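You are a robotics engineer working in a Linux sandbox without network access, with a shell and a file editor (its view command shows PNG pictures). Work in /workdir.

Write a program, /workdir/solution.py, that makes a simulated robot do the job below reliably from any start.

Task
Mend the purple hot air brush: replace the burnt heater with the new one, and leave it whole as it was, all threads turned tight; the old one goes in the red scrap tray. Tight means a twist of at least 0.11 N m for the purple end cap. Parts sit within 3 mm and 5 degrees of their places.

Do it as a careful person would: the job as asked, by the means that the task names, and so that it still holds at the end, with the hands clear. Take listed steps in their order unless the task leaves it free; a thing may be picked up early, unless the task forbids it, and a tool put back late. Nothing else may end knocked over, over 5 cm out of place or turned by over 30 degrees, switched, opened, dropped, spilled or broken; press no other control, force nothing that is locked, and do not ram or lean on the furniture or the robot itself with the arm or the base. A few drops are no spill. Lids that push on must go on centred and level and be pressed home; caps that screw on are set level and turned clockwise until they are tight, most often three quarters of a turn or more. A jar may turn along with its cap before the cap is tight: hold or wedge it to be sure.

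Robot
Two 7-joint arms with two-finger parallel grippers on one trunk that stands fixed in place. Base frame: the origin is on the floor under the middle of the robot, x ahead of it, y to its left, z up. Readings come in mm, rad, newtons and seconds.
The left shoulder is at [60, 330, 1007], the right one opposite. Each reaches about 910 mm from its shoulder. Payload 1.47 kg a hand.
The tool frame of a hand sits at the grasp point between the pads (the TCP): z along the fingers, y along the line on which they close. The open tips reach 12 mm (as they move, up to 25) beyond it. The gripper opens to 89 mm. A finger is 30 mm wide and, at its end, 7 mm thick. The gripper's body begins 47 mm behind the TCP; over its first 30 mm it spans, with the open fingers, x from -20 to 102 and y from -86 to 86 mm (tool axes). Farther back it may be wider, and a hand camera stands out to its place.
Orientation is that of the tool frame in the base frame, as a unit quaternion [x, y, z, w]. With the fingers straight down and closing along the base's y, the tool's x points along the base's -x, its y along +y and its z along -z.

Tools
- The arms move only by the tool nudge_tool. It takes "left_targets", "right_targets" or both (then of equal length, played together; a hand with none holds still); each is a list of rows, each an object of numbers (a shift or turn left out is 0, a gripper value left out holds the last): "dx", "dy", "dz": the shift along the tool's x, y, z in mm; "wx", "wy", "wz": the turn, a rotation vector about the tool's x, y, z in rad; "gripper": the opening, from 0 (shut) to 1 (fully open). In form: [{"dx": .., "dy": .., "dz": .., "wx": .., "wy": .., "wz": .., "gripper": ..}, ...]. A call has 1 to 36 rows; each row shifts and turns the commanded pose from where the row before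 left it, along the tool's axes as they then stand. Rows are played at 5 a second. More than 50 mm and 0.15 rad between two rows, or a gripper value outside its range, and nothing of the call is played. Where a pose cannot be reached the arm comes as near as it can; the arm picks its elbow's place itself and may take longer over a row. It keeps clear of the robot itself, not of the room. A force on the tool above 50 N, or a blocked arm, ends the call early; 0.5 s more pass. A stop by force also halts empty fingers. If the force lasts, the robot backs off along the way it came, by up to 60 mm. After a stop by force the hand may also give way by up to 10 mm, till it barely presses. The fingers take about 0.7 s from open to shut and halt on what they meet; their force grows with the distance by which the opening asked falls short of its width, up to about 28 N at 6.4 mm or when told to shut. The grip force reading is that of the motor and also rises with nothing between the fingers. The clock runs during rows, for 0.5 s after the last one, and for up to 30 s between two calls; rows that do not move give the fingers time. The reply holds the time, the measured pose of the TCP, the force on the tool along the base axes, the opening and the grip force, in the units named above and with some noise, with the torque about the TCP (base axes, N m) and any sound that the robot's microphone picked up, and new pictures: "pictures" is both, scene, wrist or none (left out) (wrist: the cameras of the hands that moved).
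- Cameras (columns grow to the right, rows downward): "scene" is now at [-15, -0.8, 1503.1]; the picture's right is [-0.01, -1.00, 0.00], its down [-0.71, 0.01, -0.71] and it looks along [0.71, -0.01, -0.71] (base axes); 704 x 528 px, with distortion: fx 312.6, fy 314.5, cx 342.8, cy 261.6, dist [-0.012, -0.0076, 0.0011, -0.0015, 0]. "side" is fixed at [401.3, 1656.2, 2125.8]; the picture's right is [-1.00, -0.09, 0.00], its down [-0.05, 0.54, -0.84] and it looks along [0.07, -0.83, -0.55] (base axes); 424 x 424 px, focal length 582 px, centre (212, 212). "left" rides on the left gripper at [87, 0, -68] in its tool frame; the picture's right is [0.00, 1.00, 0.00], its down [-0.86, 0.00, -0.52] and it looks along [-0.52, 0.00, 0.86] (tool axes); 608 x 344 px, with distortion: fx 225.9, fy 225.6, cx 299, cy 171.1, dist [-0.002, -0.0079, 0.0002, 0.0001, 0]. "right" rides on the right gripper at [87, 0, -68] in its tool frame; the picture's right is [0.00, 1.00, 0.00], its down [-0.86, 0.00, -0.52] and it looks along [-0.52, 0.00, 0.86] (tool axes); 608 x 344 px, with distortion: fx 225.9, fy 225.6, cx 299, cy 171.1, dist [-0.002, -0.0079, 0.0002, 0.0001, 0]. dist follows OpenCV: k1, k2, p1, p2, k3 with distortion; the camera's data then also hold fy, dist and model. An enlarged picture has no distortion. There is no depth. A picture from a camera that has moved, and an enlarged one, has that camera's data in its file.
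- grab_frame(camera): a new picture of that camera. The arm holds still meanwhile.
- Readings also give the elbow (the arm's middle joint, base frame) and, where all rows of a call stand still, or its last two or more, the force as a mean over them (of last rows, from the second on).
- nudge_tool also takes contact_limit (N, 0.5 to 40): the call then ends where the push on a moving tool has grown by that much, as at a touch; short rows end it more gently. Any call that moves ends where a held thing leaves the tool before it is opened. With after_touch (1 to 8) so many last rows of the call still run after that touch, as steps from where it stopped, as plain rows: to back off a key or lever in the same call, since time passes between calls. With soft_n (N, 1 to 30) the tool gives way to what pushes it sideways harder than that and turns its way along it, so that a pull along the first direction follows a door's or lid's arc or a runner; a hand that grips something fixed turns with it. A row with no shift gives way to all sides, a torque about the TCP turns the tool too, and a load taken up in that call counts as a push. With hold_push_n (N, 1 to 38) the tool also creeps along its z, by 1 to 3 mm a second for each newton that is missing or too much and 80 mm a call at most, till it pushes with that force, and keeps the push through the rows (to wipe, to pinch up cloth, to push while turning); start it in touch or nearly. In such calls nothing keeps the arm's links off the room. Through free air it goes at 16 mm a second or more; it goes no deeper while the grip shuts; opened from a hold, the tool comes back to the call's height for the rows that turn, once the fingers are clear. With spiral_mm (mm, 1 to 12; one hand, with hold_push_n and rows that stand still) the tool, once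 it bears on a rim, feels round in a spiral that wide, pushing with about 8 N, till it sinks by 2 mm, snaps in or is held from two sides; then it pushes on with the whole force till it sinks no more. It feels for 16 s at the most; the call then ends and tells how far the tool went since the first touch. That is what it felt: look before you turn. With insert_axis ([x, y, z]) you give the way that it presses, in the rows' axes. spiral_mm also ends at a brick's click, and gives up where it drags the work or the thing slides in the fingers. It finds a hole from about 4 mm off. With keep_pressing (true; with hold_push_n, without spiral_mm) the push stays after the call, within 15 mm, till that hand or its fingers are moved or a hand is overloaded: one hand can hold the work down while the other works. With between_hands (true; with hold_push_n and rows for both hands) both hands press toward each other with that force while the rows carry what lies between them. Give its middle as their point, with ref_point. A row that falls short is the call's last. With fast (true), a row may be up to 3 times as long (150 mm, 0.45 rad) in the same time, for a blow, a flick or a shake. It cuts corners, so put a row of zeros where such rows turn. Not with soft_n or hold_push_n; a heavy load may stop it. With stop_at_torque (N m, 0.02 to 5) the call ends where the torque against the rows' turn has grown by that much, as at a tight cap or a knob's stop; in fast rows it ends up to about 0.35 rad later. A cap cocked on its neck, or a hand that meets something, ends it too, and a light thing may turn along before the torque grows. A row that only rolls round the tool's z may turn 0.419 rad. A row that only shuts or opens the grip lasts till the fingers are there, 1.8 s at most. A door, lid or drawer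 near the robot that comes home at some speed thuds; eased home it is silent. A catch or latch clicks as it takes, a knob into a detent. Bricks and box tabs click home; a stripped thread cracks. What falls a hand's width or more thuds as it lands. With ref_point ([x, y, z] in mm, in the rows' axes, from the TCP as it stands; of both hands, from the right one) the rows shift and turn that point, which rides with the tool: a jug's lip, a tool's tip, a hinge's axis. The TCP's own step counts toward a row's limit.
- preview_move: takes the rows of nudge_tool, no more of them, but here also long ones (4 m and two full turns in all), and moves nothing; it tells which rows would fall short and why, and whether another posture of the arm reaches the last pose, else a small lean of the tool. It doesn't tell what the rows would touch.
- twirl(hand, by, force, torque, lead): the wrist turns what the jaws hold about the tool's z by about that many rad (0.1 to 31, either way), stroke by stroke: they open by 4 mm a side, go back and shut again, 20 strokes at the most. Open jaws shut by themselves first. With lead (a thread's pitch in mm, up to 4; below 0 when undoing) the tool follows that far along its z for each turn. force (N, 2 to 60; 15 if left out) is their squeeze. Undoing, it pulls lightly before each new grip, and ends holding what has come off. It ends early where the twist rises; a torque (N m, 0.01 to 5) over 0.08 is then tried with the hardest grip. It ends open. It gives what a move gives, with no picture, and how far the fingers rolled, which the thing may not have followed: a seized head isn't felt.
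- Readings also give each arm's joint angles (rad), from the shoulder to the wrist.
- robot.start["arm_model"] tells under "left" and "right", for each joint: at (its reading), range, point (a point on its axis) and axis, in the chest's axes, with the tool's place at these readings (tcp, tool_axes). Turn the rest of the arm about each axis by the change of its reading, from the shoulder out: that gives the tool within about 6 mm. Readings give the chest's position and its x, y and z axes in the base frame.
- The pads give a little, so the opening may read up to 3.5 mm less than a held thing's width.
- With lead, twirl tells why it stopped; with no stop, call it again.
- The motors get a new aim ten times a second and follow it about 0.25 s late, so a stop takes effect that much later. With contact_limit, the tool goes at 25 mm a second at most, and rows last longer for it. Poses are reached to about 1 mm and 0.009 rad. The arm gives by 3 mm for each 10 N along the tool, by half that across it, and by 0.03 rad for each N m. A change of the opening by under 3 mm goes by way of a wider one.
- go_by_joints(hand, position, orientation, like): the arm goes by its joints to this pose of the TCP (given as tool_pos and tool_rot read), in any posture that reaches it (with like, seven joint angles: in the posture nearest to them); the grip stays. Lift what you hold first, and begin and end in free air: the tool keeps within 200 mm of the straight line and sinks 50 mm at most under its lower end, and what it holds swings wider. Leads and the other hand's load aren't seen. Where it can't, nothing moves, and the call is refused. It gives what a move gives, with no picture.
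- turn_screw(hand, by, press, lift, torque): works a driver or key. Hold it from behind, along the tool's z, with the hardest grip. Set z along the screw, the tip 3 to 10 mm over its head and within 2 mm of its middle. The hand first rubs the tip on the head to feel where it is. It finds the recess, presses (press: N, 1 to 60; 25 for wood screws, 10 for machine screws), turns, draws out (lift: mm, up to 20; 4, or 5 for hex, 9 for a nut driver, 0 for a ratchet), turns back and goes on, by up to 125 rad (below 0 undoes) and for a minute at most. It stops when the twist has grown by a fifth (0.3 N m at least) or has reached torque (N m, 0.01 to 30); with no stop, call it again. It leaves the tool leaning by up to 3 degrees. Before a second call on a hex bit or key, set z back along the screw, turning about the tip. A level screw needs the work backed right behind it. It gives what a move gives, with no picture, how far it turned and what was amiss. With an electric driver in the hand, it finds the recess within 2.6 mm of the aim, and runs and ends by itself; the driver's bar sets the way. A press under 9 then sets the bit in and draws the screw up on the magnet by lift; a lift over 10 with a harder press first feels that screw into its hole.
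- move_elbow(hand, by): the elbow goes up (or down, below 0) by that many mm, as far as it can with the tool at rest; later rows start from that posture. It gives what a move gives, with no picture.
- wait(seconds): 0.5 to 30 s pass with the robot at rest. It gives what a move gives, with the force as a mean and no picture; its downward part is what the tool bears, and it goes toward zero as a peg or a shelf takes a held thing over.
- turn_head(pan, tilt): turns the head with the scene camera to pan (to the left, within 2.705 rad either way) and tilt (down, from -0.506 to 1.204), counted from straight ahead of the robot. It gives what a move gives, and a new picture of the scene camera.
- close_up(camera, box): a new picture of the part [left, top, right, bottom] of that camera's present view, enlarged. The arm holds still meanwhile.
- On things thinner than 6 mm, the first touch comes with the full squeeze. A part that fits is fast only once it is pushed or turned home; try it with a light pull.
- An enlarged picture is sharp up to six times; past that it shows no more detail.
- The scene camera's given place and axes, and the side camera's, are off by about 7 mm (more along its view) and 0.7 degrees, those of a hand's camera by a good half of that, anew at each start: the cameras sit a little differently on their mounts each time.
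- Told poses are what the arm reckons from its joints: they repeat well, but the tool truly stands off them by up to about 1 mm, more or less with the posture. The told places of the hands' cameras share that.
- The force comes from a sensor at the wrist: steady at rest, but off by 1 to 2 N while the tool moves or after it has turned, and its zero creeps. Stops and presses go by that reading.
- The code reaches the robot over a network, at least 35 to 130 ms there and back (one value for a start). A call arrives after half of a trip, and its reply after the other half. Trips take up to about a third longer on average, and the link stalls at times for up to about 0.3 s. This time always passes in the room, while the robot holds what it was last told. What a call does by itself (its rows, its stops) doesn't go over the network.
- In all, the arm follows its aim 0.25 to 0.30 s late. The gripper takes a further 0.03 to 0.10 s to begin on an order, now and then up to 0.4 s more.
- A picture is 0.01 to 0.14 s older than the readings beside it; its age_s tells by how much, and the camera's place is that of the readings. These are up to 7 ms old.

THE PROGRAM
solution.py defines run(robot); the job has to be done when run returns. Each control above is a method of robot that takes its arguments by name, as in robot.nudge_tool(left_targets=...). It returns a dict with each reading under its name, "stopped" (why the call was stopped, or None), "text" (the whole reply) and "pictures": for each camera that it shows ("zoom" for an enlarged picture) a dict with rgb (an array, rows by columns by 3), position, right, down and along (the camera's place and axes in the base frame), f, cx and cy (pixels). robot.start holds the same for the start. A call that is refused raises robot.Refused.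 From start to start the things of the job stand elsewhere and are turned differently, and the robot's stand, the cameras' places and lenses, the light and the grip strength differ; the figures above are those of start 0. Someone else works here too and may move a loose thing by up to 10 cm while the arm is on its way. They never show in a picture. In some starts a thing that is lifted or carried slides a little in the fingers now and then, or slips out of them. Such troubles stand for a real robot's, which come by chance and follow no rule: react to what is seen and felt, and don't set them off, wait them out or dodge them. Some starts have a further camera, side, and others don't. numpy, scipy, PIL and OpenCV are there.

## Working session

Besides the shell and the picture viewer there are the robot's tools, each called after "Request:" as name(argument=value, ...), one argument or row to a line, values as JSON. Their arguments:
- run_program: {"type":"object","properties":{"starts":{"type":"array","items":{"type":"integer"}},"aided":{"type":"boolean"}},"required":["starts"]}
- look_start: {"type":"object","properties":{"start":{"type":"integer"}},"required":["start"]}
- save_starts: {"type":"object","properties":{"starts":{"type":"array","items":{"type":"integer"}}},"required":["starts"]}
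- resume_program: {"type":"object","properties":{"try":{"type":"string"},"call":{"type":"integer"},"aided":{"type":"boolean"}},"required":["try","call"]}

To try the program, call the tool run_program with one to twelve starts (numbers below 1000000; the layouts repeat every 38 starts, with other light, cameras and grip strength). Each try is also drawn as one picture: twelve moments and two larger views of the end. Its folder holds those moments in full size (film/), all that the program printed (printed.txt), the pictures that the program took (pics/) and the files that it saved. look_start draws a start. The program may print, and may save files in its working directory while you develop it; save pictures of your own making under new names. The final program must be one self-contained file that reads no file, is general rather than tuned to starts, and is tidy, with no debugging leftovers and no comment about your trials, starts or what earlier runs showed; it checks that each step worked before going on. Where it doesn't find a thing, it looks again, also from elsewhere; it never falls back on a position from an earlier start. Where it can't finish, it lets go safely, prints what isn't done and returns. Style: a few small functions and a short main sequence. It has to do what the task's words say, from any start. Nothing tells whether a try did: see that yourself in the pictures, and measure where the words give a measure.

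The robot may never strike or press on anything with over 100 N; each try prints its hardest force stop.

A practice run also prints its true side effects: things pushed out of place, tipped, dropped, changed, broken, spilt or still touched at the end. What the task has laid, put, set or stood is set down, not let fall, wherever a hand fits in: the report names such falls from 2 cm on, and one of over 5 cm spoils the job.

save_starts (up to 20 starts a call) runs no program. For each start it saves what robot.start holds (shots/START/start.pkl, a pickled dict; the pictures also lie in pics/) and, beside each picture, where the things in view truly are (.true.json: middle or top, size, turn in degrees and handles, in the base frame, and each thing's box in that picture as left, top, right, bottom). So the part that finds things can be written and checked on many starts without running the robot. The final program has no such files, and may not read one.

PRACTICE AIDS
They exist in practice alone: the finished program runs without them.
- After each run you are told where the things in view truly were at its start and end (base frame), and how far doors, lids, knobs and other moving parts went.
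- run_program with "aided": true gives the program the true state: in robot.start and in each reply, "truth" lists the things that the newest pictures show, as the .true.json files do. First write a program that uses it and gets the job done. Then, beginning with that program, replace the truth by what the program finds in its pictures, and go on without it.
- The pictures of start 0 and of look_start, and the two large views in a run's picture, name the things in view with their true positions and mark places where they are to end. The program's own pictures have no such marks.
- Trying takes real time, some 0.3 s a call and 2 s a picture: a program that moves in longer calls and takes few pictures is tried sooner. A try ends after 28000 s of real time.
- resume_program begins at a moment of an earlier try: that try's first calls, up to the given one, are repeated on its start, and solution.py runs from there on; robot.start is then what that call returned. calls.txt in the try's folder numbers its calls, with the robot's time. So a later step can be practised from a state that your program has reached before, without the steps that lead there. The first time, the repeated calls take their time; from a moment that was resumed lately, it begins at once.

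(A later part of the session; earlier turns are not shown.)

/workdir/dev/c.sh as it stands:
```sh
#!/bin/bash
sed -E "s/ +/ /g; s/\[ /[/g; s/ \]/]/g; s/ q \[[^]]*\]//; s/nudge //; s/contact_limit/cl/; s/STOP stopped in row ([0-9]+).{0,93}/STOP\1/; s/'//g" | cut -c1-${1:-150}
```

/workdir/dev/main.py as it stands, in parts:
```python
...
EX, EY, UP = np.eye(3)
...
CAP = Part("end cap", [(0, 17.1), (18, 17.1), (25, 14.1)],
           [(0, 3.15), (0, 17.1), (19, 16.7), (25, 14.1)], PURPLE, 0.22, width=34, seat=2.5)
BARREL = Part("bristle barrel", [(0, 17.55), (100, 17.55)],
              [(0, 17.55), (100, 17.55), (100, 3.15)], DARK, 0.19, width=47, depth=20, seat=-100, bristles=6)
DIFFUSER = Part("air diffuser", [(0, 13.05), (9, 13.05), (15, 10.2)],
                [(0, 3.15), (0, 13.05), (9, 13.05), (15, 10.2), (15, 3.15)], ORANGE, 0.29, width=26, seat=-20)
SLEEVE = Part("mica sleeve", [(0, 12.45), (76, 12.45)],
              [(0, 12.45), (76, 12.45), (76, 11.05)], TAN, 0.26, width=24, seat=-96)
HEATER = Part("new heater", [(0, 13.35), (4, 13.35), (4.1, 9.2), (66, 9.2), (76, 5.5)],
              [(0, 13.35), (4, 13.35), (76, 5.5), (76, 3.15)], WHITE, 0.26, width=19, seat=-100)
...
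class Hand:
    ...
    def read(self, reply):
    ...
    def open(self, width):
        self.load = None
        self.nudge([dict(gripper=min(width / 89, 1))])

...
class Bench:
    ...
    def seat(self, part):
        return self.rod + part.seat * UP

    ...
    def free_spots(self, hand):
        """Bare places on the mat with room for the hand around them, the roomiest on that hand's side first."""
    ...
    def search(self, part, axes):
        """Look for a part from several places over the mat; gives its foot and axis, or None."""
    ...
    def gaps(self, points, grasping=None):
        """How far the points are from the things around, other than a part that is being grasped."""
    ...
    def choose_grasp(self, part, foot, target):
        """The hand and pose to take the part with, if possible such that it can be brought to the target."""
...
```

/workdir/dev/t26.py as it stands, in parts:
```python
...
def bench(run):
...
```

```bash
cd /workdir; cat runs/038_start506/printed.txt | dev/c.sh 170 | awk '/X mica/{p=1} p' | awk '/choose_righting/{p=1} p' | grep -v "^ f" | head -36; echo ......; tail -n 12 runs/038_start506/printed.txt | dev/c.sh 150; echo; echo 505; cat runs/038_start505/printed.txt | dev/c.sh 170 | grep -B22 -A12 -m1 "Setback"; echo 506;  cat runs/038_start506/printed.txt | dev/c.sh 170 | grep -B10 -m1 "Setback"
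```

```text
 r choose_righting (left, 76, array([741.4, 188.4, 793. , 56.2, 40.]), 40, array([660. , 329.4, 762.]))
 m[2052.7] l n1 [742.1 193.6 892. 48.5 10.1] F [0. 0.1 -0.1] Tz 0.0 w 88.7 
 m[2054.4] l n5 [741. 188.7 891.4 56.2 39.8] F [0.7 0.1 0.2] Tz 0.07 w 88.7 
 m[2059.7] l n23 {cl: 6} [741.3 188.4 801.7 56.2 39.7] F [-0.1 0. 0.1] Tz -0.01 w 88.7 
 m[2062.4] l n11 {cl: 3.5} [741.1 189.1 786.2 56.2 39.7] F [0.2 0. -0.1] Tz 0.02 w 88.7 
 r touch_down -6.8
 m[2063.2] l n1 [741. 188.7 788.4 56.1 39.7] F [0. -0.2 -0.1] Tz 0.01 w 88.7 
 m[2064.8] l n1 [740.9 188.8 788.6 56.1 40.] F [0.1 -0.3 -0.2] Tz 0.02 w 76.0 
 r choose_lying [658.3 328.5 790.8 29.9 40.]
 m[2067.1] l n8 [740.7 188.4 896.1 56.1 40.] F [-0.1 -0.1 -0.5] Tz 0.0 w 76.0 
 m[2070.1] l n4 [717.7 288.9 897.4 53.4 13.6] F [-0.3 -0.1 -0.9] Tz -0.02 w 76.0 
 m[2071.9] l n6 [658.7 327. 896.9 29.7 40.1] F [-0.4 -0.3 -0.4] Tz -0.01 w 76.0 
 m[2076.5] l n25 {cl: 6} [658.7 328.3 827.5 29.9 40.2] F [-0.5 0.2 1.] Tz -0.02 w 76.0 STOP20 
 r touch_down 36.7
Setback: something is in the way of the mica sleeve.
 m[2079.1] l n10 {cl: 6} [658.8 327.7 834.6 29.9 40.2] F [0.1 -0.1 -0.4] Tz 0.01 w 76.0 
 m[2079.9] l n1 {cl: 6} [658.8 327.8 834.5 29.9 40.2] F [0. 0. -0.1] Tz 0.0 w 76.0 
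 r lift True
 r choose_lying [661.3 327. 789.2 29.9 52.2]
 m[2081.7] l n5 [658.6 328.4 895.3 29.8 40.1] F [-0.1 0.2 -0.1] Tz -0.03 w 76.0 
 m[2082.8] l n2 [660.6 327. 894.3 29.9 51.9] F [0.1 0. 0.] Tz 0.01 w 76.0 
 m[2087.3] l n25 {cl: 6} [660.9 326.7 828.2 30.3 52.2] F [-0.4 0.5 0.9] Tz -0.02 w 76.0 STOP19 
 r touch_down 39.0
Setback: something is in the way of the mica sleeve.
 m[2089.9] l n10 {cl: 6} [661.2 326.4 835.3 30.3 52.2] F [0.2 -0.1 -0.4] Tz 0.01 w 76.0 
 m[2090.7] l n1 {cl: 6} [661.2 326.4 835.2 30.2 52.2] F [0.1 -0.1 -0.3] Tz 0.02 w 76.0 
 r lift True
 r choose_lying [661.3 327. 789.2 29.9 52.2]
 m[2092.3] l n4 [660.5 327.1 892.3 30.1 52.2] F [0. 0.1 -0.2] Tz 0.0 w 76.0 
 m[2093.1] l n1 [661.8 327. 894.2 30.2 52.2] F [0. -0.1 -0.3] Tz 0.01 w 76.0 
 m[2097.6] l n25 {cl: 6} [661.2 327.7 828.1 29.8 52.3] F [-0.1 0.2 1.2] Tz -0.01 w 76.0 STOP20 
 r touch_down 38.9
Setback: something is in the way of the mica sleeve.
 m[2100.2] l n10 {cl: 6} [661. 327.4 835.6 29.7 52.2] F [0. 0.1 -0.3] Tz -0.01 w 76.0 
 m[2101.0] l n1 {cl: 6} [661.1 327.4 835.6 29.7 52.2] F [0.1 0. -0.2] Tz 0.0 w 76.0 
 r lift True
......
Setback: something is in the way of the mica sleeve.
 m[2268.0] l n10 {cl: 6} [661.1 326.3 833.3 30. 52.4] F [0. 0. -0.3] Tz -0.01 w 76.0 
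 m[2268.8] l n1 {cl: 6} [660.7 326.5 833.9 29.9 52.1] F [0. 0. 0.] Tz 0.0 w 76.0 
 r lift True
 r choose_lying [661.3 327. 789.2 29.9 52.2]
 m[2270.6] l n5 [660.9 326. 893.6 29.9 52.1] F [0.2 0. -0.1] Tz 0.01 w 76.0 
 m[2271.4] l n1 [661.8 327.9 893.5 29.9 52.1] F [-0.1 -0.2 -0.2] Tz 0.02 w 76.0 
 m[2276.0] l n25 {cl: 6} [661.5 327.5 826.7 30.3 52.3] F [-0.5 -0.1 0.5] Tz -0.02 w 76.0 STOP20 
 r touch_down 37.5
Setback: something is in the way of the mica sleeve.
Setback: -> None
END 2276.0 cpu 562 

505
 m[359.9] r n24 {cl: 5} [769.1 -31.8 846.4 -39.6 50.] F [0.1 -0.1 -0.2] Tz 0.0 w 18.9 
 m[362.5] r n17 {cl: 3.5} [769.2 -31.7 836.9 -39.7 49.9] F [-0.2 -0.1 0.8] Tz 0.02 w 18.9 STOP10
 m[363.4] r n1 [769.2 -31.7 836.8 -39.6 50.] F [-0.2 0.1 0.1] Tz -0.01 w 34.4 
 m[364.9] r n4 [768.3 -31.4 890.1 -39.6 49.9] F [-0.3 -0.1 -0.1] Tz 0.01 w 34.4 
 f36 burnt heater r[46] k2 [770.4 -33.2 766.] d [0. -0.2 0.] lean 0.0 s 0.72 err [0.4 -0.2 0.] tilt 0 yaw -170.0
 m[369.5] r n5 [654.8 -46.9 1051.2 -54.8 37.8] F [0. 0.9 0.3] Tz -0.05 w 34.4 
 m[371.3] r n5 [536.1 -167.8 1115.4 -24.3 49.3] F [-0.1 0.1 0.4] Tz -0.03 w 34.4 
 m[374.5] r n9 [319.7 -429.9 1120.3 -0.1 10.1] F [-0.4 2.6 1.] Tz -0.13 w 34.4 
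 m[376.3] r go_by n0 [320.4 -430.1 1119.8 0.1 10.] F [-0.4 2.2 1.] Tz -0.13 w 34.4 
 m[377.1] r n1 {cl: 15} [320.4 -429.3 1120.1 0.1 10.1] F [0.1 0. -0.1] Tz 0.01 w 34.4 
 r find_tray (array([770.3, -33.2, 766.]), [775.0, -30.0, 766.0])
 m[378.0] l n1 [320. 429.5 1119.4 0. 10.1] F [0. 0.2 -0.1] Tz -0.01 w 80.0 
 m[381.6] l n11 [669.1 188.1 1051.1 -73. 0.2] F [0.2 -0.2 0.2] Tz -0.02 w 80.0 
 m[386.6] l n18 [669.9 187. 1050.4 46.8 0.3] F [0.1 0. 0.1] Tz 0.0 w 80.0 
 f37 rods thread l[48, 49] k3 [669.7 189.6 978.3] d [-0. 1.6 -1.6] lean 0.0 s 0.48 
 r choose_grasp (left, array([716.2, 331.7, 790. , 42. , 0.]))
 m[388.2] l n1 [669.8 187. 1050. 46.7 0.2] F [-0.1 -0.1 0.] Tz 0.0 w 41.9 
 m[391.2] l n4 [703.7 296.8 959. 48.8 5.2] F [0.1 -0.2 0.6] Tz -0.01 w 41.9 
 m[392.3] l n2 [715.4 331.6 894.9 42.1 -0.1] F [0. 0.3 0.1] Tz 0.0 w 41.9 
 f38 air diffuser l[50] k2 [715.8 332.2 762.] d [-0.4 0.5 0.] lean 0.0 s 0.50 err [-0.2 1.2 0.5] tilt 0 yaw -130.0
 m[398.5] l n27 {cl: 6} [715.9 331.3 789.2 42.1 -0.] F [0.2 0.1 0.1] Tz 0.0 w 41.9 
 f39 air diffuser l[51] k2 [714. 337.6 762.] d [-1.8 5.4 0.] lean 0.0 s 0.05 
Setback: the air diffuser is not where it should be.
 m[400.8] l n8 [716.1 331.8 894.6 42.2 0.] F [-0.3 -0.2 -0.2] Tz 0.01 w 41.9 
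 m[403.9] l n12 [319.8 429.2 1118.7 -0. 10.3] F [0.1 -0.1 -0.1] Tz 0.01 w 41.9 
 m[405.1] l go_by n0 [319.8 430.3 1119.8 0.1 10.1] F [0.3 0.1 0.1] Tz 0.0 w 41.9 
 m[406.1] l n1 {cl: 15} [319.6 429.3 1119.7 0.1 9.8] F [-0.3 -0.1 0.5] Tz 0.01 w 41.9 
S[406.1] search [air diffuser]
 m[407.3] l n1 [319.8 429.3 1120.6 0.1 9.8] F [-0.1 -0.1 0.] Tz 0.0 w 80.0 
 m[409.4] l n7 [549.8 339.3 1059.1 1. 34.7] F [0.3 0.2 0.6] Tz -0.02 w 80.0 
 f40 air diffuser l[53] k2 [762.1 399.6 762.] d [0. -0.6 0.] lean 0.0 s 0.56 err [1.1 1.6 0.5] tilt 0 yaw -130.0
 f41 air diffuser l[53] k2 [759.6 398.6 777.] d [-2.5 -1.6 0.] lean 0.0 s 0.36 err [-1.4 0.6 0.5] tilt 0 yaw -130.0
 f42 air diffuser l[54] k2 [762.1 399.6 762.] d [-7.9 -0.6 0.] lean 0.0 s 0.56 err [1.1 1.6 0.5] tilt 0 yaw -130.0
 f43 air diffuser l[54] k2 [762.2 399.5 777.] d [-7.8 -0.7 0.] lean 0.0 s 0.36 err [1.2 1.5 0.5] tilt 0 yaw -130.0
 m[410.7] l n1 [549.7 338.8 1058.6 0.9 34.9] F [-0.1 0. -0.1] Tz 0.0 w 80.0 
506
 m[356.6] l n11 [619.7 187.6 1049.2 -74.2 -0.1] F [0.1 0.3 -0.1] Tz 0.0 w 80.0 
 m[360.9] l n18 [619.5 188.1 1049. 46. 0.] F [0.8 0.1 -0.5] Tz 0.01 w 80.0 
 f36 rods thread l[47, 48] k3 [618.8 188.1 977.2] d [-0. -1. -2.] lean 0.0 s 0.52 
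 r choose_grasp (left, array([582.1, 373.2, 790. , 20.7, 0.]))
 m[362.5] l n1 [619.2 188.2 1048.6 45.9 0.] F [0. -0.1 -0.4] Tz 0.01 w 49.9 
 m[366.4] l n3 [609.9 265.4 1005.1 43.3 9.8] F [-0.3 0.1 0.2] Tz 0.0 w 49.9 
 m[367.8] l n4 [582.3 373.2 895.3 20.6 0.1] F [0.1 -0.3 0.2] Tz 0.0 w 49.9 
 f37 end cap l[49] k2 [582.1 373.4 762.] d [-0. 0.1 0.] lean 0.0 s 0.40 err [-0.9 0.4 0.5] tilt 0 yaw 46.0
 m[373.9] l n27 {cl: 6} [581.8 373.8 789.3 20.9 -0.1] F [-0.1 -0.1 -0.1] Tz 0.0 w 49.9 
 f38 end cap l[50] k2 [577. 376.9 762.] d [-5.1 3.5 0.] lean 0.0 s 0.06 err [6. -74.1 0.5] tilt 0 yaw 36.0
Setback: the end cap is not where it should be.
```

View /workdir/runs/038_start506/film.png

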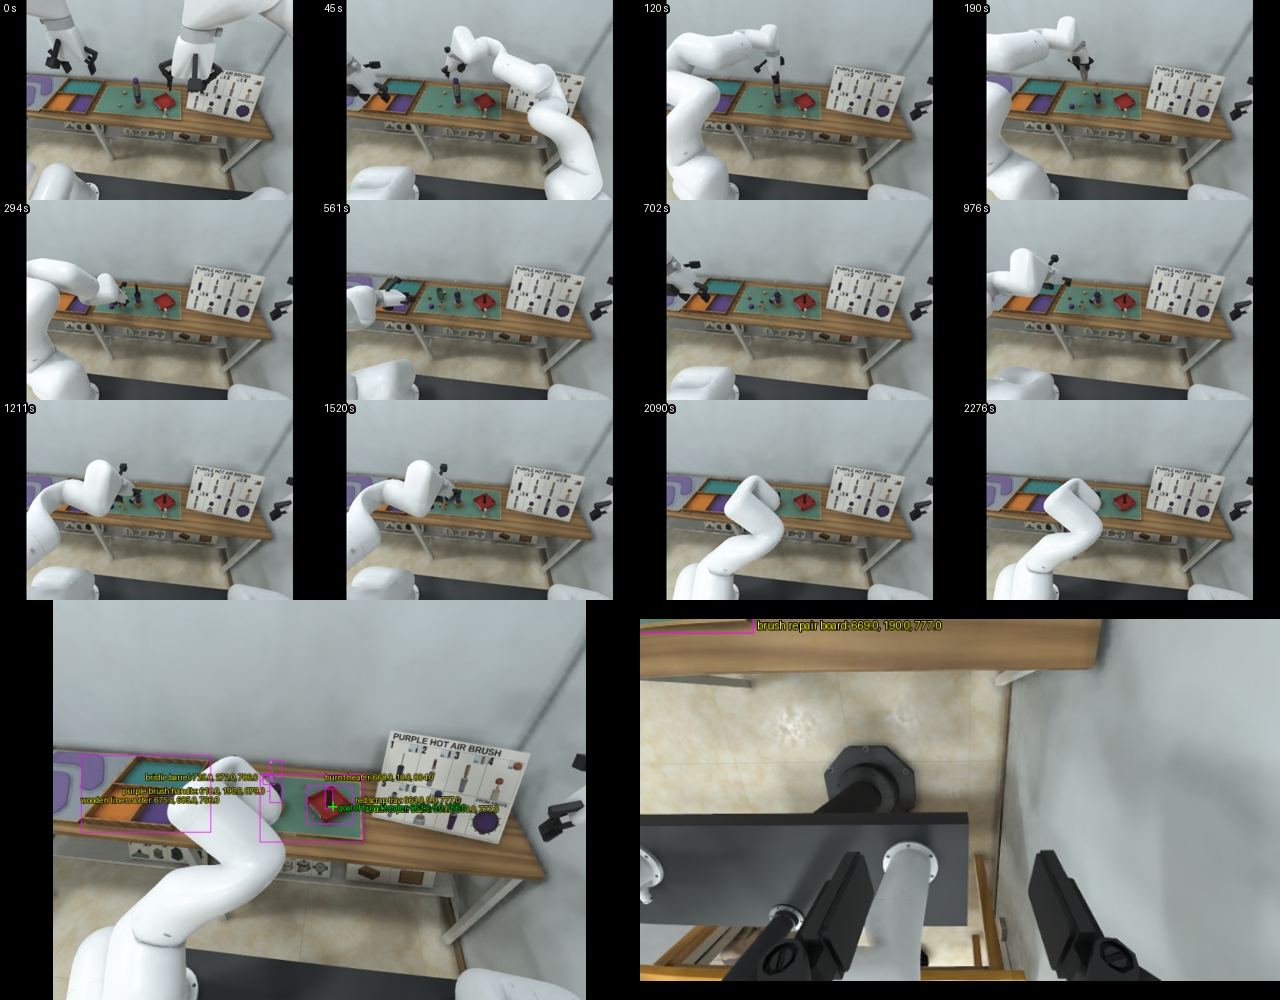

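```bash
cd /workdir/dev; grep -h -B1 "is not where it should be" ../runs/0{2,3}*/printed.txt | grep "err" | cut -c1-150 | tail -30; cat > t31.py <<'E'
from t26 import *
import os
def work(run):
    b=bench(run); rng=np.random.default_rng(1); out=[]
    m=re.search(r"new heater \w\[\d+\] k2 \[(.*?)\].* s 0.[4-9]",open(f'../runs/{run}/printed.txt').read())
    b.feet={HEATER:np.array(m.group(1).split(),float)}
    for p in (CAP,BARREL,DIFFUSER,SLEEVE): b.feet[p]=b.free_spots(b.main)[0]
    for part in (HEATER,SLEEVE,DIFFUSER,BARREL,CAP):
        f0=b.feet.pop(part)
        for _ in range(8):
            for _ in range(999):
                a=rng.uniform(0,2*np.pi); c=f0+rng.uniform(40,100)*np.array([np.cos(a),np.sin(a),0])
                if b.bare(c)>part.radius+4 and b.gaps(c+10*UP)>part.radius+8: break
            else: continue
            b.feet[part]=c
            try: b.choose_grasp(part,c,b.seat(part)); ok=1
            except Setback: ok=0; print(run,part.name,b.rod[:2].round(),{p.name[:3]:(f-b.rod)[:2].round().tolist() for p,f in b.feet.items()})
            del b.feet[part]; out.append((part.name,ok))
        b.feet[part]=b.seat(part)
    return out
if __name__=='__main__':
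    from multiprocessing import Pool; from collections import Counter
    runs=[d for d in os.listdir('../runs') if d[:3] in('035','036')]
    with Pool(4) as p: print(sorted(Counter(sum(p.map(work,runs),[])).items()))
E
time OMP_NUM_THREADS=1 python3 t31.py | sed "s/, '...': \[0.0, 0.0\]//g; s/\.0//g"
```

```text
 f109 end cap l[116] k2 [527.7 330.  762. ] d [2.4 0.9 0. ] lean 0.0 s 0.27 err [ 1.7 -1.   0.5] tilt 0 yaw 43.0
 f113 end cap l[122] k2 [527.4 329.7 762. ] d [2.4 0.5 0. ] lean 0.0 s 0.26 err [ 1.4 -1.3  0.5] tilt 0 yaw 43.0
 f20 end cap l[24] k2 [583.8 374.7 762. ] d [-2.1  0.4  0. ] lean 0.0 s 0.27 err [-1.2  0.7  0.5] tilt 0 yaw 45.0
 f61 mica sleeve l[71] k2 [736.9 388.3 762. ] d [-0.9  0.1  0. ] lean 0.0 s 0.32 err [-4.1  2.3  0. ] tilt 0 yaw -90.0
 f68 mica sleeve l[80] k2 [736.5 387.6 762. ] d [-2.   0.3  0. ] lean 0.0 s 0.33 err [-4.5  2.6  0. ] tilt 0 yaw -90.0
 f84 air diffuser l[97] k2 [670. 332. 762.] d [-2.1  1.   0. ] lean 0.0 s 0.31 err [-4.   2.   0.5] tilt 0 yaw -100.0
 f88 air diffuser l[103] k2 [669.5 332.3 762. ] d [-2.3  1.2  0. ] lean 0.0 s 0.27 err [-4.5  2.3  0.5] tilt 0 yaw -100.0
 f93 air diffuser l[110] k2 [669.3 332.6 762. ] d [-2.6  1.3  0. ] lean 0.0 s 0.28 err [-4.7  2.6  0.5] tilt 0 yaw -100.0
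 f98 air diffuser l[117] k2 [669.6 332.3 762. ] d [-2.4  1.2  0. ] lean 0.0 s 0.28 err [-4.4  2.3  0.5] tilt 0 yaw -100.0
 f102 air diffuser l[123] k2 [669.4 332.1 762. ] d [-2.7  0.9  0. ] lean 0.0 s 0.28 err [-4.6  2.1  0.5] tilt 0 yaw -100.0
 f19 end cap l[23] k2 [633.7 307.8 762. ] d [-1.6  1.5  0. ] lean 0.0 s 0.26 err [-2.3  0.8  0.5] tilt 0 yaw 42.0
 f30 bristle barrel l[39] k2 [712.4 266.3 762. ] d [1.2 0.  0. ] lean 0.0 s 0.21 err [-2.6  0.3  0. ] tilt 0 yaw -90.0
 f20 end cap l[25] k2 [487.1 319.9 762. ] d [-3.2  1.8  0. ] lean 0.0 s 0.21 err [-2.9  1.9  0.5] tilt 0 yaw 44.0
 f28 bristle barrel l[36] k2 [554.9 274.6 762. ] d [-3.4  0.5  0. ] lean 0.0 s 0.18 err [-4.1  1.6  0. ] tilt 0 yaw -88.0
 f20 end cap l[24] k2 [577.8 325.4 762. ] d [ 2.5 -3.3  0. ] lean 0.0 s 0.20 err [ 4.8 -0.6  0.5] tilt 0 yaw -145.0
 f71 end cap l[83] k2 [528.2 271.4 762. ] d [-5.8 -1.7  0. ] lean 0.0 s 0.03 err [-64.8 -33.6   0.5] tilt 0 yaw 47.0
 f185 end cap l[164] k2 [526.8 336.6 762. ] d [4.6 5.2 0. ] lean 0.0 s 0.07 err [-78.2  52.6   0.5] tilt 0 yaw 52.0
 f131 bristle barrel l[144] k2 [723.7 188.9 762. ] d [-5.7 -0.1  0. ] lean 0.0 s 0.08 err [ -17.3 -158.1   25. ] tilt 90 yaw -62.0
 f140 bristle barrel l[156] k2 [721.3 185.1 762. ] d [-8.3 -4.3  0. ] lean 0.0 s 0.10 err [ -19.7 -161.9   25. ] tilt 90 yaw -62.0
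 f161 bristle barrel l[183] k2 [721.4 186.2 762. ] d [-8.3 -3.1  0. ] lean 0.0 s 0.10 err [ -19.6 -160.8   25. ] tilt 90 yaw -62.0
 f132 end cap l[127] k2 [630.6 377.2 762. ] d [6.  6.6 0. ] lean 0.0 s 0.09 err [-49.4  44.2   0.5] tilt 0 yaw 41.0
 f31 air diffuser l[39] k2 [666.6 278.6 762. ] d [-2.5 -4.5  0. ] lean 0.0 s 0.05 err [46.6 41.6  0.5] tilt 0 yaw -104.0
 f24 end cap l[30] k2 [638.  379.4 762. ] d [1.8 5.7 0. ] lean 0.0 s 0.07 err [-62.   28.4   0.5] tilt 0 yaw 46.0
 f310 air diffuser l[327] k2 [631.6 115.  762. ] d [ 0.2 -0.1  0. ] lean 0.0 s 0.18 err [-0.4  0.   0.5] tilt 0 yaw -95.0
 f209 end cap l[165] k2 [532.5 330.4 762. ] d [-0.5  6.7  0. ] lean 0.0 s 0.09 err [-54.5 -17.6   0.5] tilt 0 yaw 46.0
 f79 end cap l[85] k2 [577.4 273.7 762. ] d [3.2 5.5 0. ] lean 0.0 s 0.08 err [-78.6  32.7   0.5] tilt 0 yaw 39.0
 f66 end cap l[77] k2 [534.1 300.7 762. ] d [5.2 3.9 0. ] lean 0.0 s 0.06 err [-42.9  52.7   0.5] tilt 0 yaw 28.0
 f149 bristle barrel l[128] k2 [607.  374.7 762. ] d [6.6 0.1 0. ] lean 0.0 s 0.15 err [-19.   10.7   0. ] tilt 0 yaw -106.0
 f524 air diffuser l[418] k2 [580.4 239.8 762. ] d [-5.6 -4.5  0. ] lean 0.0 s 0.05 err [ 48.4 -15.2   0.5] tilt 0 yaw -82.0
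 f38 end cap l[50] k2 [577.  376.9 762. ] d [-5.1  3.5  0. ] lean 0.0 s 0.06 err [  6.  -74.1   0.5] tilt 0 yaw 36.0
036_start20 air diffuser [519. -10.] {'end': [46, -148], 'bri': [90, -224], 'air': [156, -227]}
035_start431 air diffuser [670.  89.] {'end': [-38, 232], 'bri': [34, 180], 'air': [105, 165]}
[(('air diffuser', 0), 2), (('air diffuser', 1), 190), (('bristle barrel', 1), 192), (('end cap', 1), 192), (('mica sleeve', 1), 192), (('new heater', 1), 192)]
real	1m40.891s
user	3m14.802s
sys	0m1.014s
```

```bash
cd /workdir; for s in 60 59 494; do echo == $s; cat runs/038_start$s/printed.txt | dev/c.sh 150 | awk '/X bristle/{p=1} /Setback: ->/{p=0} p' | grep -E -A2 "^ r touch|choose_|Setback|k4.*s 0.[4-9]" | grep -E "^ r|Setback|n1 |k4.*s 0.[4-9]" | grep -vE "w (79|80)\." | sed 's/array//g; s/bristle barrel/B/' | head -$([ $s = 494 ] && echo 16 || echo 48); done
```

```text
== 60
Setback: X B ([111, -130, 786], 90)
 f104 B l[110, 111] k4 [580.9 65.5 785.5] d [-1.6 4.2 -0.] lean 0.4 s 0.44 err [-0.6 -0.5 -0.5] tilt 90 yaw 82.0
 f109 B l[110, 111] k4 [676.3 52.1 784.8] d [-5.3 4.2 -0.7] lean 0.6 s 0.41 err [-4.2 0.3 -1.2] tilt 90 yaw 82.0
 r choose_righting (left, 47, ([605.6, 62. , 788.9, -8.1, 0.]), 0, ([525.7, 417.5, 762.]))
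 m[886.6] l n1 [631.1 54.4 895.9 34.3 10.1] F [0.1 0.2 -0.3] Tz -0.01 w 63.1 
 r touch_down 23.3
 f114 B l[112, 113] k4 [581.2 65.5 785.6] d [0.3 -0. 0.1] lean 0.2 s 0.41 err [-0.3 -0.4 -0.4] tilt 90 yaw 82.0
 f119 B l[112, 113] k4 [676.8 51.9 785.4] d [-3.1 0.5 -0.1] lean 0.0 s 0.42 err [-3.7 -0. -0.6] tilt 90 yaw 82.0
 r choose_righting (left, 47, ([597.2, 63.3, 788.8, -8.1, 62.]), np.int64(-28), ([525.7, 417.5, 762.]))
 m[917.5] l n1 [630. 58.9 895.3 34.8 9.9] F [-0.2 0.1 0.] Tz 0.0 w 63.1 
 r touch_down 25.7
 f124 B l[114, 115] k4 [676.3 52.4 785.1] d [-0.4 0.5 -0.3] lean 0.2 s 0.44 err [-4.2 0.3 -0.9] tilt 90 yaw 82.0
 f129 B l[114, 115] k4 [580.6 65.3 785.6] d [2.9 -0.8 0.3] lean 0.5 s 0.48 err [-0.8 -0.4 -0.4] tilt 90 yaw 82.0
 r choose_righting (left, 47, ([635.8, 57.9, 789.1, -7.6, 62.]), 62, ([525.7, 417.5, 762.]))
 m[951.9] l n1 [626.9 57.8 895.8 34.2 10.2] F [0.3 -0.2 -0.2] Tz 0.0 w 63.1 
 r touch_down 8.6
 m[962.2] l n1 [635.7 57.1 799.6 -7.8 61.8] F [0.1 0.2 -0.2] Tz -0.04 w 63.1 
 m[967.9] l n1 [636. 57. 801.5 -7.6 61.9] F [0.3 -1.8 2.5] Tz 0.05 w 51.6 
Setback: the fingers missed the B.
 f146 B l[131, 132] k4 [582. 64.2 786.2] d [-1.1 1.6 0.7] lean 0.1 s 0.46 err [-1.4 -0.7 0.2] tilt 90 yaw 83.0
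 r choose_righting (left, 47, ([637.2, 57.6, 789.6, -6.9, 62.]), 62, ([525.6, 417.6, 762.]))
 m[1065.2] l n1 [631.6 56.2 896.6 34.5 10.] F [0. 0.1 0.] Tz -0.01 w 62.8 
 r touch_down 8.6
 m[1076.0] l n1 [637.9 56.9 801.2 -7.1 62.2] F [0.3 -0.3 -0.4] Tz 0.03 w 62.8 
 m[1081.7] l n1 [637.6 57.1 801.5 -7.2 62.2] F [0.1 -0.1 0.2] Tz 0.02 w 51.6 
Setback: the fingers missed the B.
 f169 B l[149, 150] k4 [582. 64.6 785.9] d [-2.4 3.6 0.4] lean 0.2 s 0.44 err [-0.4 -0.4 -0.1] tilt 90 yaw 83.0
 f174 B l[149, 150] k4 [677.7 53.3 784.6] d [-6. 4.1 -0.9] lean 0.0 s 0.40 err [-3.9 0.3 -1.4] tilt 90 yaw 83.0
 r choose_righting (left, 47, ([595.4, 63. , 791. , -7. , 55.]), 55, ([525.7, 417.3, 762.]))
 m[1175.0] l n1 [633.6 54.7 896.6 34.5 10.1] F [0.3 0.2 -0.2] Tz 0.0 w 62.8 
 r touch_down 4.1
 m[1185.9] l n1 [596.9 62.8 797.7 -7.4 55.1] F [-0.3 -0.1 0.] Tz 0.01 w 62.8 
 m[1191.6] l n1 [596.7 62.4 798.1 -6.8 55.3] F [-0.5 -0.8 2.5] Tz 0.04 w 51.6 
Setback: the fingers missed the B.
 f191 B l[166, 167] k4 [582.4 64.6 786.2] d [-2. 1.4 0.7] lean 0.3 s 0.45 err [-0.9 -0.3 0.2] tilt 90 yaw 83.0
 f196 B l[166, 167] k4 [678.1 53.4 785.] d [-5.6 2.4 -0.5] lean 0.0 s 0.40 err [-4.5 0.5 -1.] tilt 90 yaw 83.0
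 r choose_righting (left, 47, ([637.7, 58.1, 789.6, -6.8, 62.]), 62, ([525.7, 417.5, 762.]))
 m[1289.2] l n1 [634.7 57.9 895.6 34.7 10.2] F [0.4 0.3 -0.3] Tz 0.0 w 62.8 
 r touch_down 8.4
 m[1298.3] l n1 [639.4 58.5 801. -6.9 62.] F [0. 0.2 -0.3] Tz -0.03 w 62.8 
 m[1304.0] l n1 [639.4 58. 800.7 -6.9 62.] F [-0.1 0.2 0.4] Tz -0.09 w 51.6 
Setback: the fingers missed the B.
 f213 B l[183, 184] k4 [582.4 64.7 785.6] d [-1.8 4.2 0.1] lean 0.5 s 0.45 err [-0.8 -0.6 -0.4] tilt 90 yaw 83.0
 f218 B l[183, 184] k4 [678.4 54.8 784.4] d [-5.2 5.7 -1.1] lean 0.1 s 0.40 err [-4.3 0.4 -1.6] tilt 90 yaw 83.0
 r choose_righting (left, 47, ([595.9, 63.2, 790.6, -6. , 55.]), 55, ([525.7, 417.5, 762.]))
 m[1397.0] l n1 [632.1 53.6 895.6 34.1 10.1] F [0.1 -0.1 -0.1] Tz 0.02 w 62.8 
 r touch_down 4.3
 m[1407.9] l n1 [596.2 62.2 797. -6.2 55.1] F [0.1 0.2 -0.2] Tz -0.03 w 62.8 
== 59
Setback: X B ([65, 124, 792], 81)
 f64 B l[71, 72] k4 [640.9 291.9 783.1] d [-3.7 1.9 5.] lean 1.4 s 0.42 err [-0.5 0.8 -1.5] tilt 81 yaw -117.0
 r choose_righting (left, 47, ([666.3, 276.9, 790.1, -30.6, -20.]), -20, ([641.8, 378.5, 762.]))
 m[475.1] l n1 [688.4 266.2 895.8 54.4 10.] F [-0.2 0.1 0.2] Tz -0.01 w 63.3 
 r touch_down -3.5
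 m[487.3] l n1 [665.9 278.4 788.4 -30.7 -20.1] F [-0.3 0.1 0.] Tz 0.0 w 63.3 
 m[489.0] l n1 [665.7 278.1 789.4 -31. -19.9] F [-0.7 -0.5 -0.1] Tz -0.05 w 48.5 
 r choose_lying [714.7 75.1 790.6 -127.9 -20.]
Setback: the B slipped out of the fingers.
 m[501.1] l n1 [320.2 430.3 1121. -0.2 9.6] F [0.1 0.6 -0.3] Tz -0.01 w 63.3 
 f88 B l[90, 91] k4 [633.7 272.6 786.3] d [-0.2 0.3 0.8] lean 0.7 s 0.50 err [0.5 1.6 -0.7] tilt 90 yaw -17.0
 f93 B l[90, 91] k4 [606.2 179.8 786.3] d [1.7 3.1 0.8] lean 0.4 s 0.42 err [1.5 4.7 -0.7] tilt 90 yaw -17.0
 r choose_righting (left, 47, ([615.8, 212. , 793.4, 73.6, -20.]), -20, ([641.8, 378.1, 762.]))
 m[579.3] l n1 [619.1 224.3 895.1 49. -0.3] F [-0.2 -0.3 -0.1] Tz -0.01 w 63.3 
 r touch_down -6.9
 m[589.8] l n1 [615.5 210.4 787.8 73.8 -20.] F [-0.3 -0.2 -0.3] Tz 0.02 w 63.3 
 m[591.5] l n1 [615.9 211.2 789.2 73.6 -19.9] F [0. 0.1 2.6] Tz -0.03 w 48.1 
 r choose_lying [672. 38.6 790.6 -116.6 -20.]
 m[595.3] l n1 [615.1 211.5 867.7 73.7 -20.] F [-0.4 -0.4 0.1] Tz 0.01 w 63.3 
Setback: the B slipped out of the fingers.
 f117 B l[110, 111] k4 [631.9 268.7 785.4] d [0.2 -0.3 -0.1] lean 0.1 s 0.49 err [0.6 1.5 -0.6] tilt 90 yaw -16.0
 r choose_righting (left, 47, ([625.2, 244.6, 788.8, 74.5, 0.]), 0, ([641.9, 378. , 762.]))
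 m[678.7] l n1 [617.9 220.3 896.4 49. -0.] F [-0.4 -0.1 0.2] Tz -0.01 w 63.3 
 r touch_down 11.6
 f127 B l[112, 113] k4 [631.8 268.7 785.2] d [-0.1 -0. -0.2] lean 0.2 s 0.50 err [0.6 1.5 -0.8] tilt 90 yaw -16.0
 r choose_righting (left, 47, ([615.1, 207.7, 792.3, 74.7, -20.]), -20, ([641.9, 378. , 762.]))
 m[714.6] l n1 [618.2 220.3 895.5 49. 0.1] F [0.1 -0.4 -0.3] Tz 0.0 w 63.6 
 r touch_down -5.8
 m[725.7] l n1 [614.9 206. 788.6 74.9 -20.2] F [0.2 0. -0.1] Tz -0.01 w 63.6 
 m[727.2] l n1 [615.1 206.3 789.3 74.8 -20.1] F [2.2 -0.1 2.3] Tz 0.0 w 47.4 
 r choose_lying [672.4 39.1 790.6 -116.6 -20.]
 r touch_down 2.5
 m[747.1] l n1 [673.1 39.9 793.1 -116.7 -19.9] F [-0.1 0.2 -0.2] Tz -0.02 w 62.5 
 r choose_righting (left, 47, ([673.4, 40.9, 792.6, -116.3, -20.]), -20, ([641.9, 378. , 762.]))
 m[784.2] l n1 [320. 429.2 1120.5 -0. 9.8] F [0.2 0. -0.3] Tz 0.0 w 62.5 
 r touch_down -6.1
 m[816.4] l n1 [674.7 41.5 788.7 -116.2 -20.2] F [-0.5 -0.2 0.] Tz -0.03 w 62.5 
 m[818.1] l n1 [674.1 42. 789.5 -116.2 -20.1] F [-0.2 0.1 0.2] Tz 0.0 w 47.4 
 r choose_lying [672.4 39. 790.6 -116.6 -20.]
 m[821.3] l n1 [671.9 39.1 895.6 -116.7 -20.2] F [-0.3 0.1 -0.4] Tz -0.02 w 47.4 
 r touch_down 6.6
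 m[829.3] l n1 [672.6 40.1 797.2 -116.7 -20.1] F [0.3 0.3 -0.4] Tz 0.0 w 62.5 
 r choose_righting (left, 47, ([672.9, 40.9, 792.9, -116.3, -20.]), -20, ([641.9, 378. , 762.]))
 m[869.3] l n1 [320.3 429.7 1119.5 -0.1 9.9] F [0. 0.2 -0.4] Tz -0.01 w 62.5 
 r touch_down -6.3
 m[900.9] l n1 [673. 40.2 788.7 -116.4 -20.] F [0.5 -0.3 -0.3] Tz 0.02 w 62.5 
 m[902.6] l n1 [672.9 40. 789.3 -116.4 -20.] F [0.4 -0.5 0.2] Tz 0.01 w 47.4 
 r choose_lying [671.4 37.1 790.6 -116.6 -20.]
== 494
Setback: X B ([42, 311, 783], 90)
 f114 B l[104, 105] k4 [658.9 400.1 782.2] d [-3.4 -1.2 -3.3] lean 8.9 s 0.42 err [-3.1 -0.6 -0.8] tilt 90 yaw -90.0
 r choose_righting (left, 47, ([579.5, 400.7, 787.3, -0.4, 55.]), np.int64(-35), ([600. , 266.2, 762.]))
 m[805.8] l n1 [611.9 393.5 895.2 66.5 9.8] F [0. -0.2 0.2] Tz -0.01 w 63.1 
 r touch_down -1.5
 m[821.7] l n1 [579.2 400.4 788.2 -0.7 54.8] F [-0.1 -0.2 0.] Tz 0.02 w 63.1 
 m[827.3] l n1 [578.5 402.9 788.7 -0.2 54.8] F [-0.4 3.1 0.1] Tz -0.05 w 54.8 
Setback: the fingers missed the B.
 f146 B l[126, 127] k4 [563.1 399.5 784.3] d [-1.7 -4. -1.2] lean 8.6 s 0.45 err [0.1 -0.9 0.3] tilt 90 yaw -90.0
 f151 B l[126, 127] k4 [659.5 398.8 782.9] d [-4.1 11.2 -2.6] lean 8.6 s 0.40 err [-3.5 -0.7 -1.1] tilt 90 yaw -90.0
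 r choose_righting (left, 47, ([635.9, 398.9, 791.3, -0.5, -20.]), np.int64(70), ([600.2, 266.1, 762.]))
 m[945.8] l n1 [613.9 395.3 895.8 66.6 10.2] F [0.2 0. 0.6] Tz -0.01 w 63.1 
 r touch_down 10.0
 m[956.2] l n1 [634.7 399.2 803.2 -0.4 -19.9] F [0.5 -0.2 -0.1] Tz -0.02 w 63.1 
 m[961.8] l n1 [634.9 402.2 804.1 0.4 -20.1] F [0.9 2.9 1.2] Tz 0.24 w 53.7 
Setback: the fingers missed the B.
```

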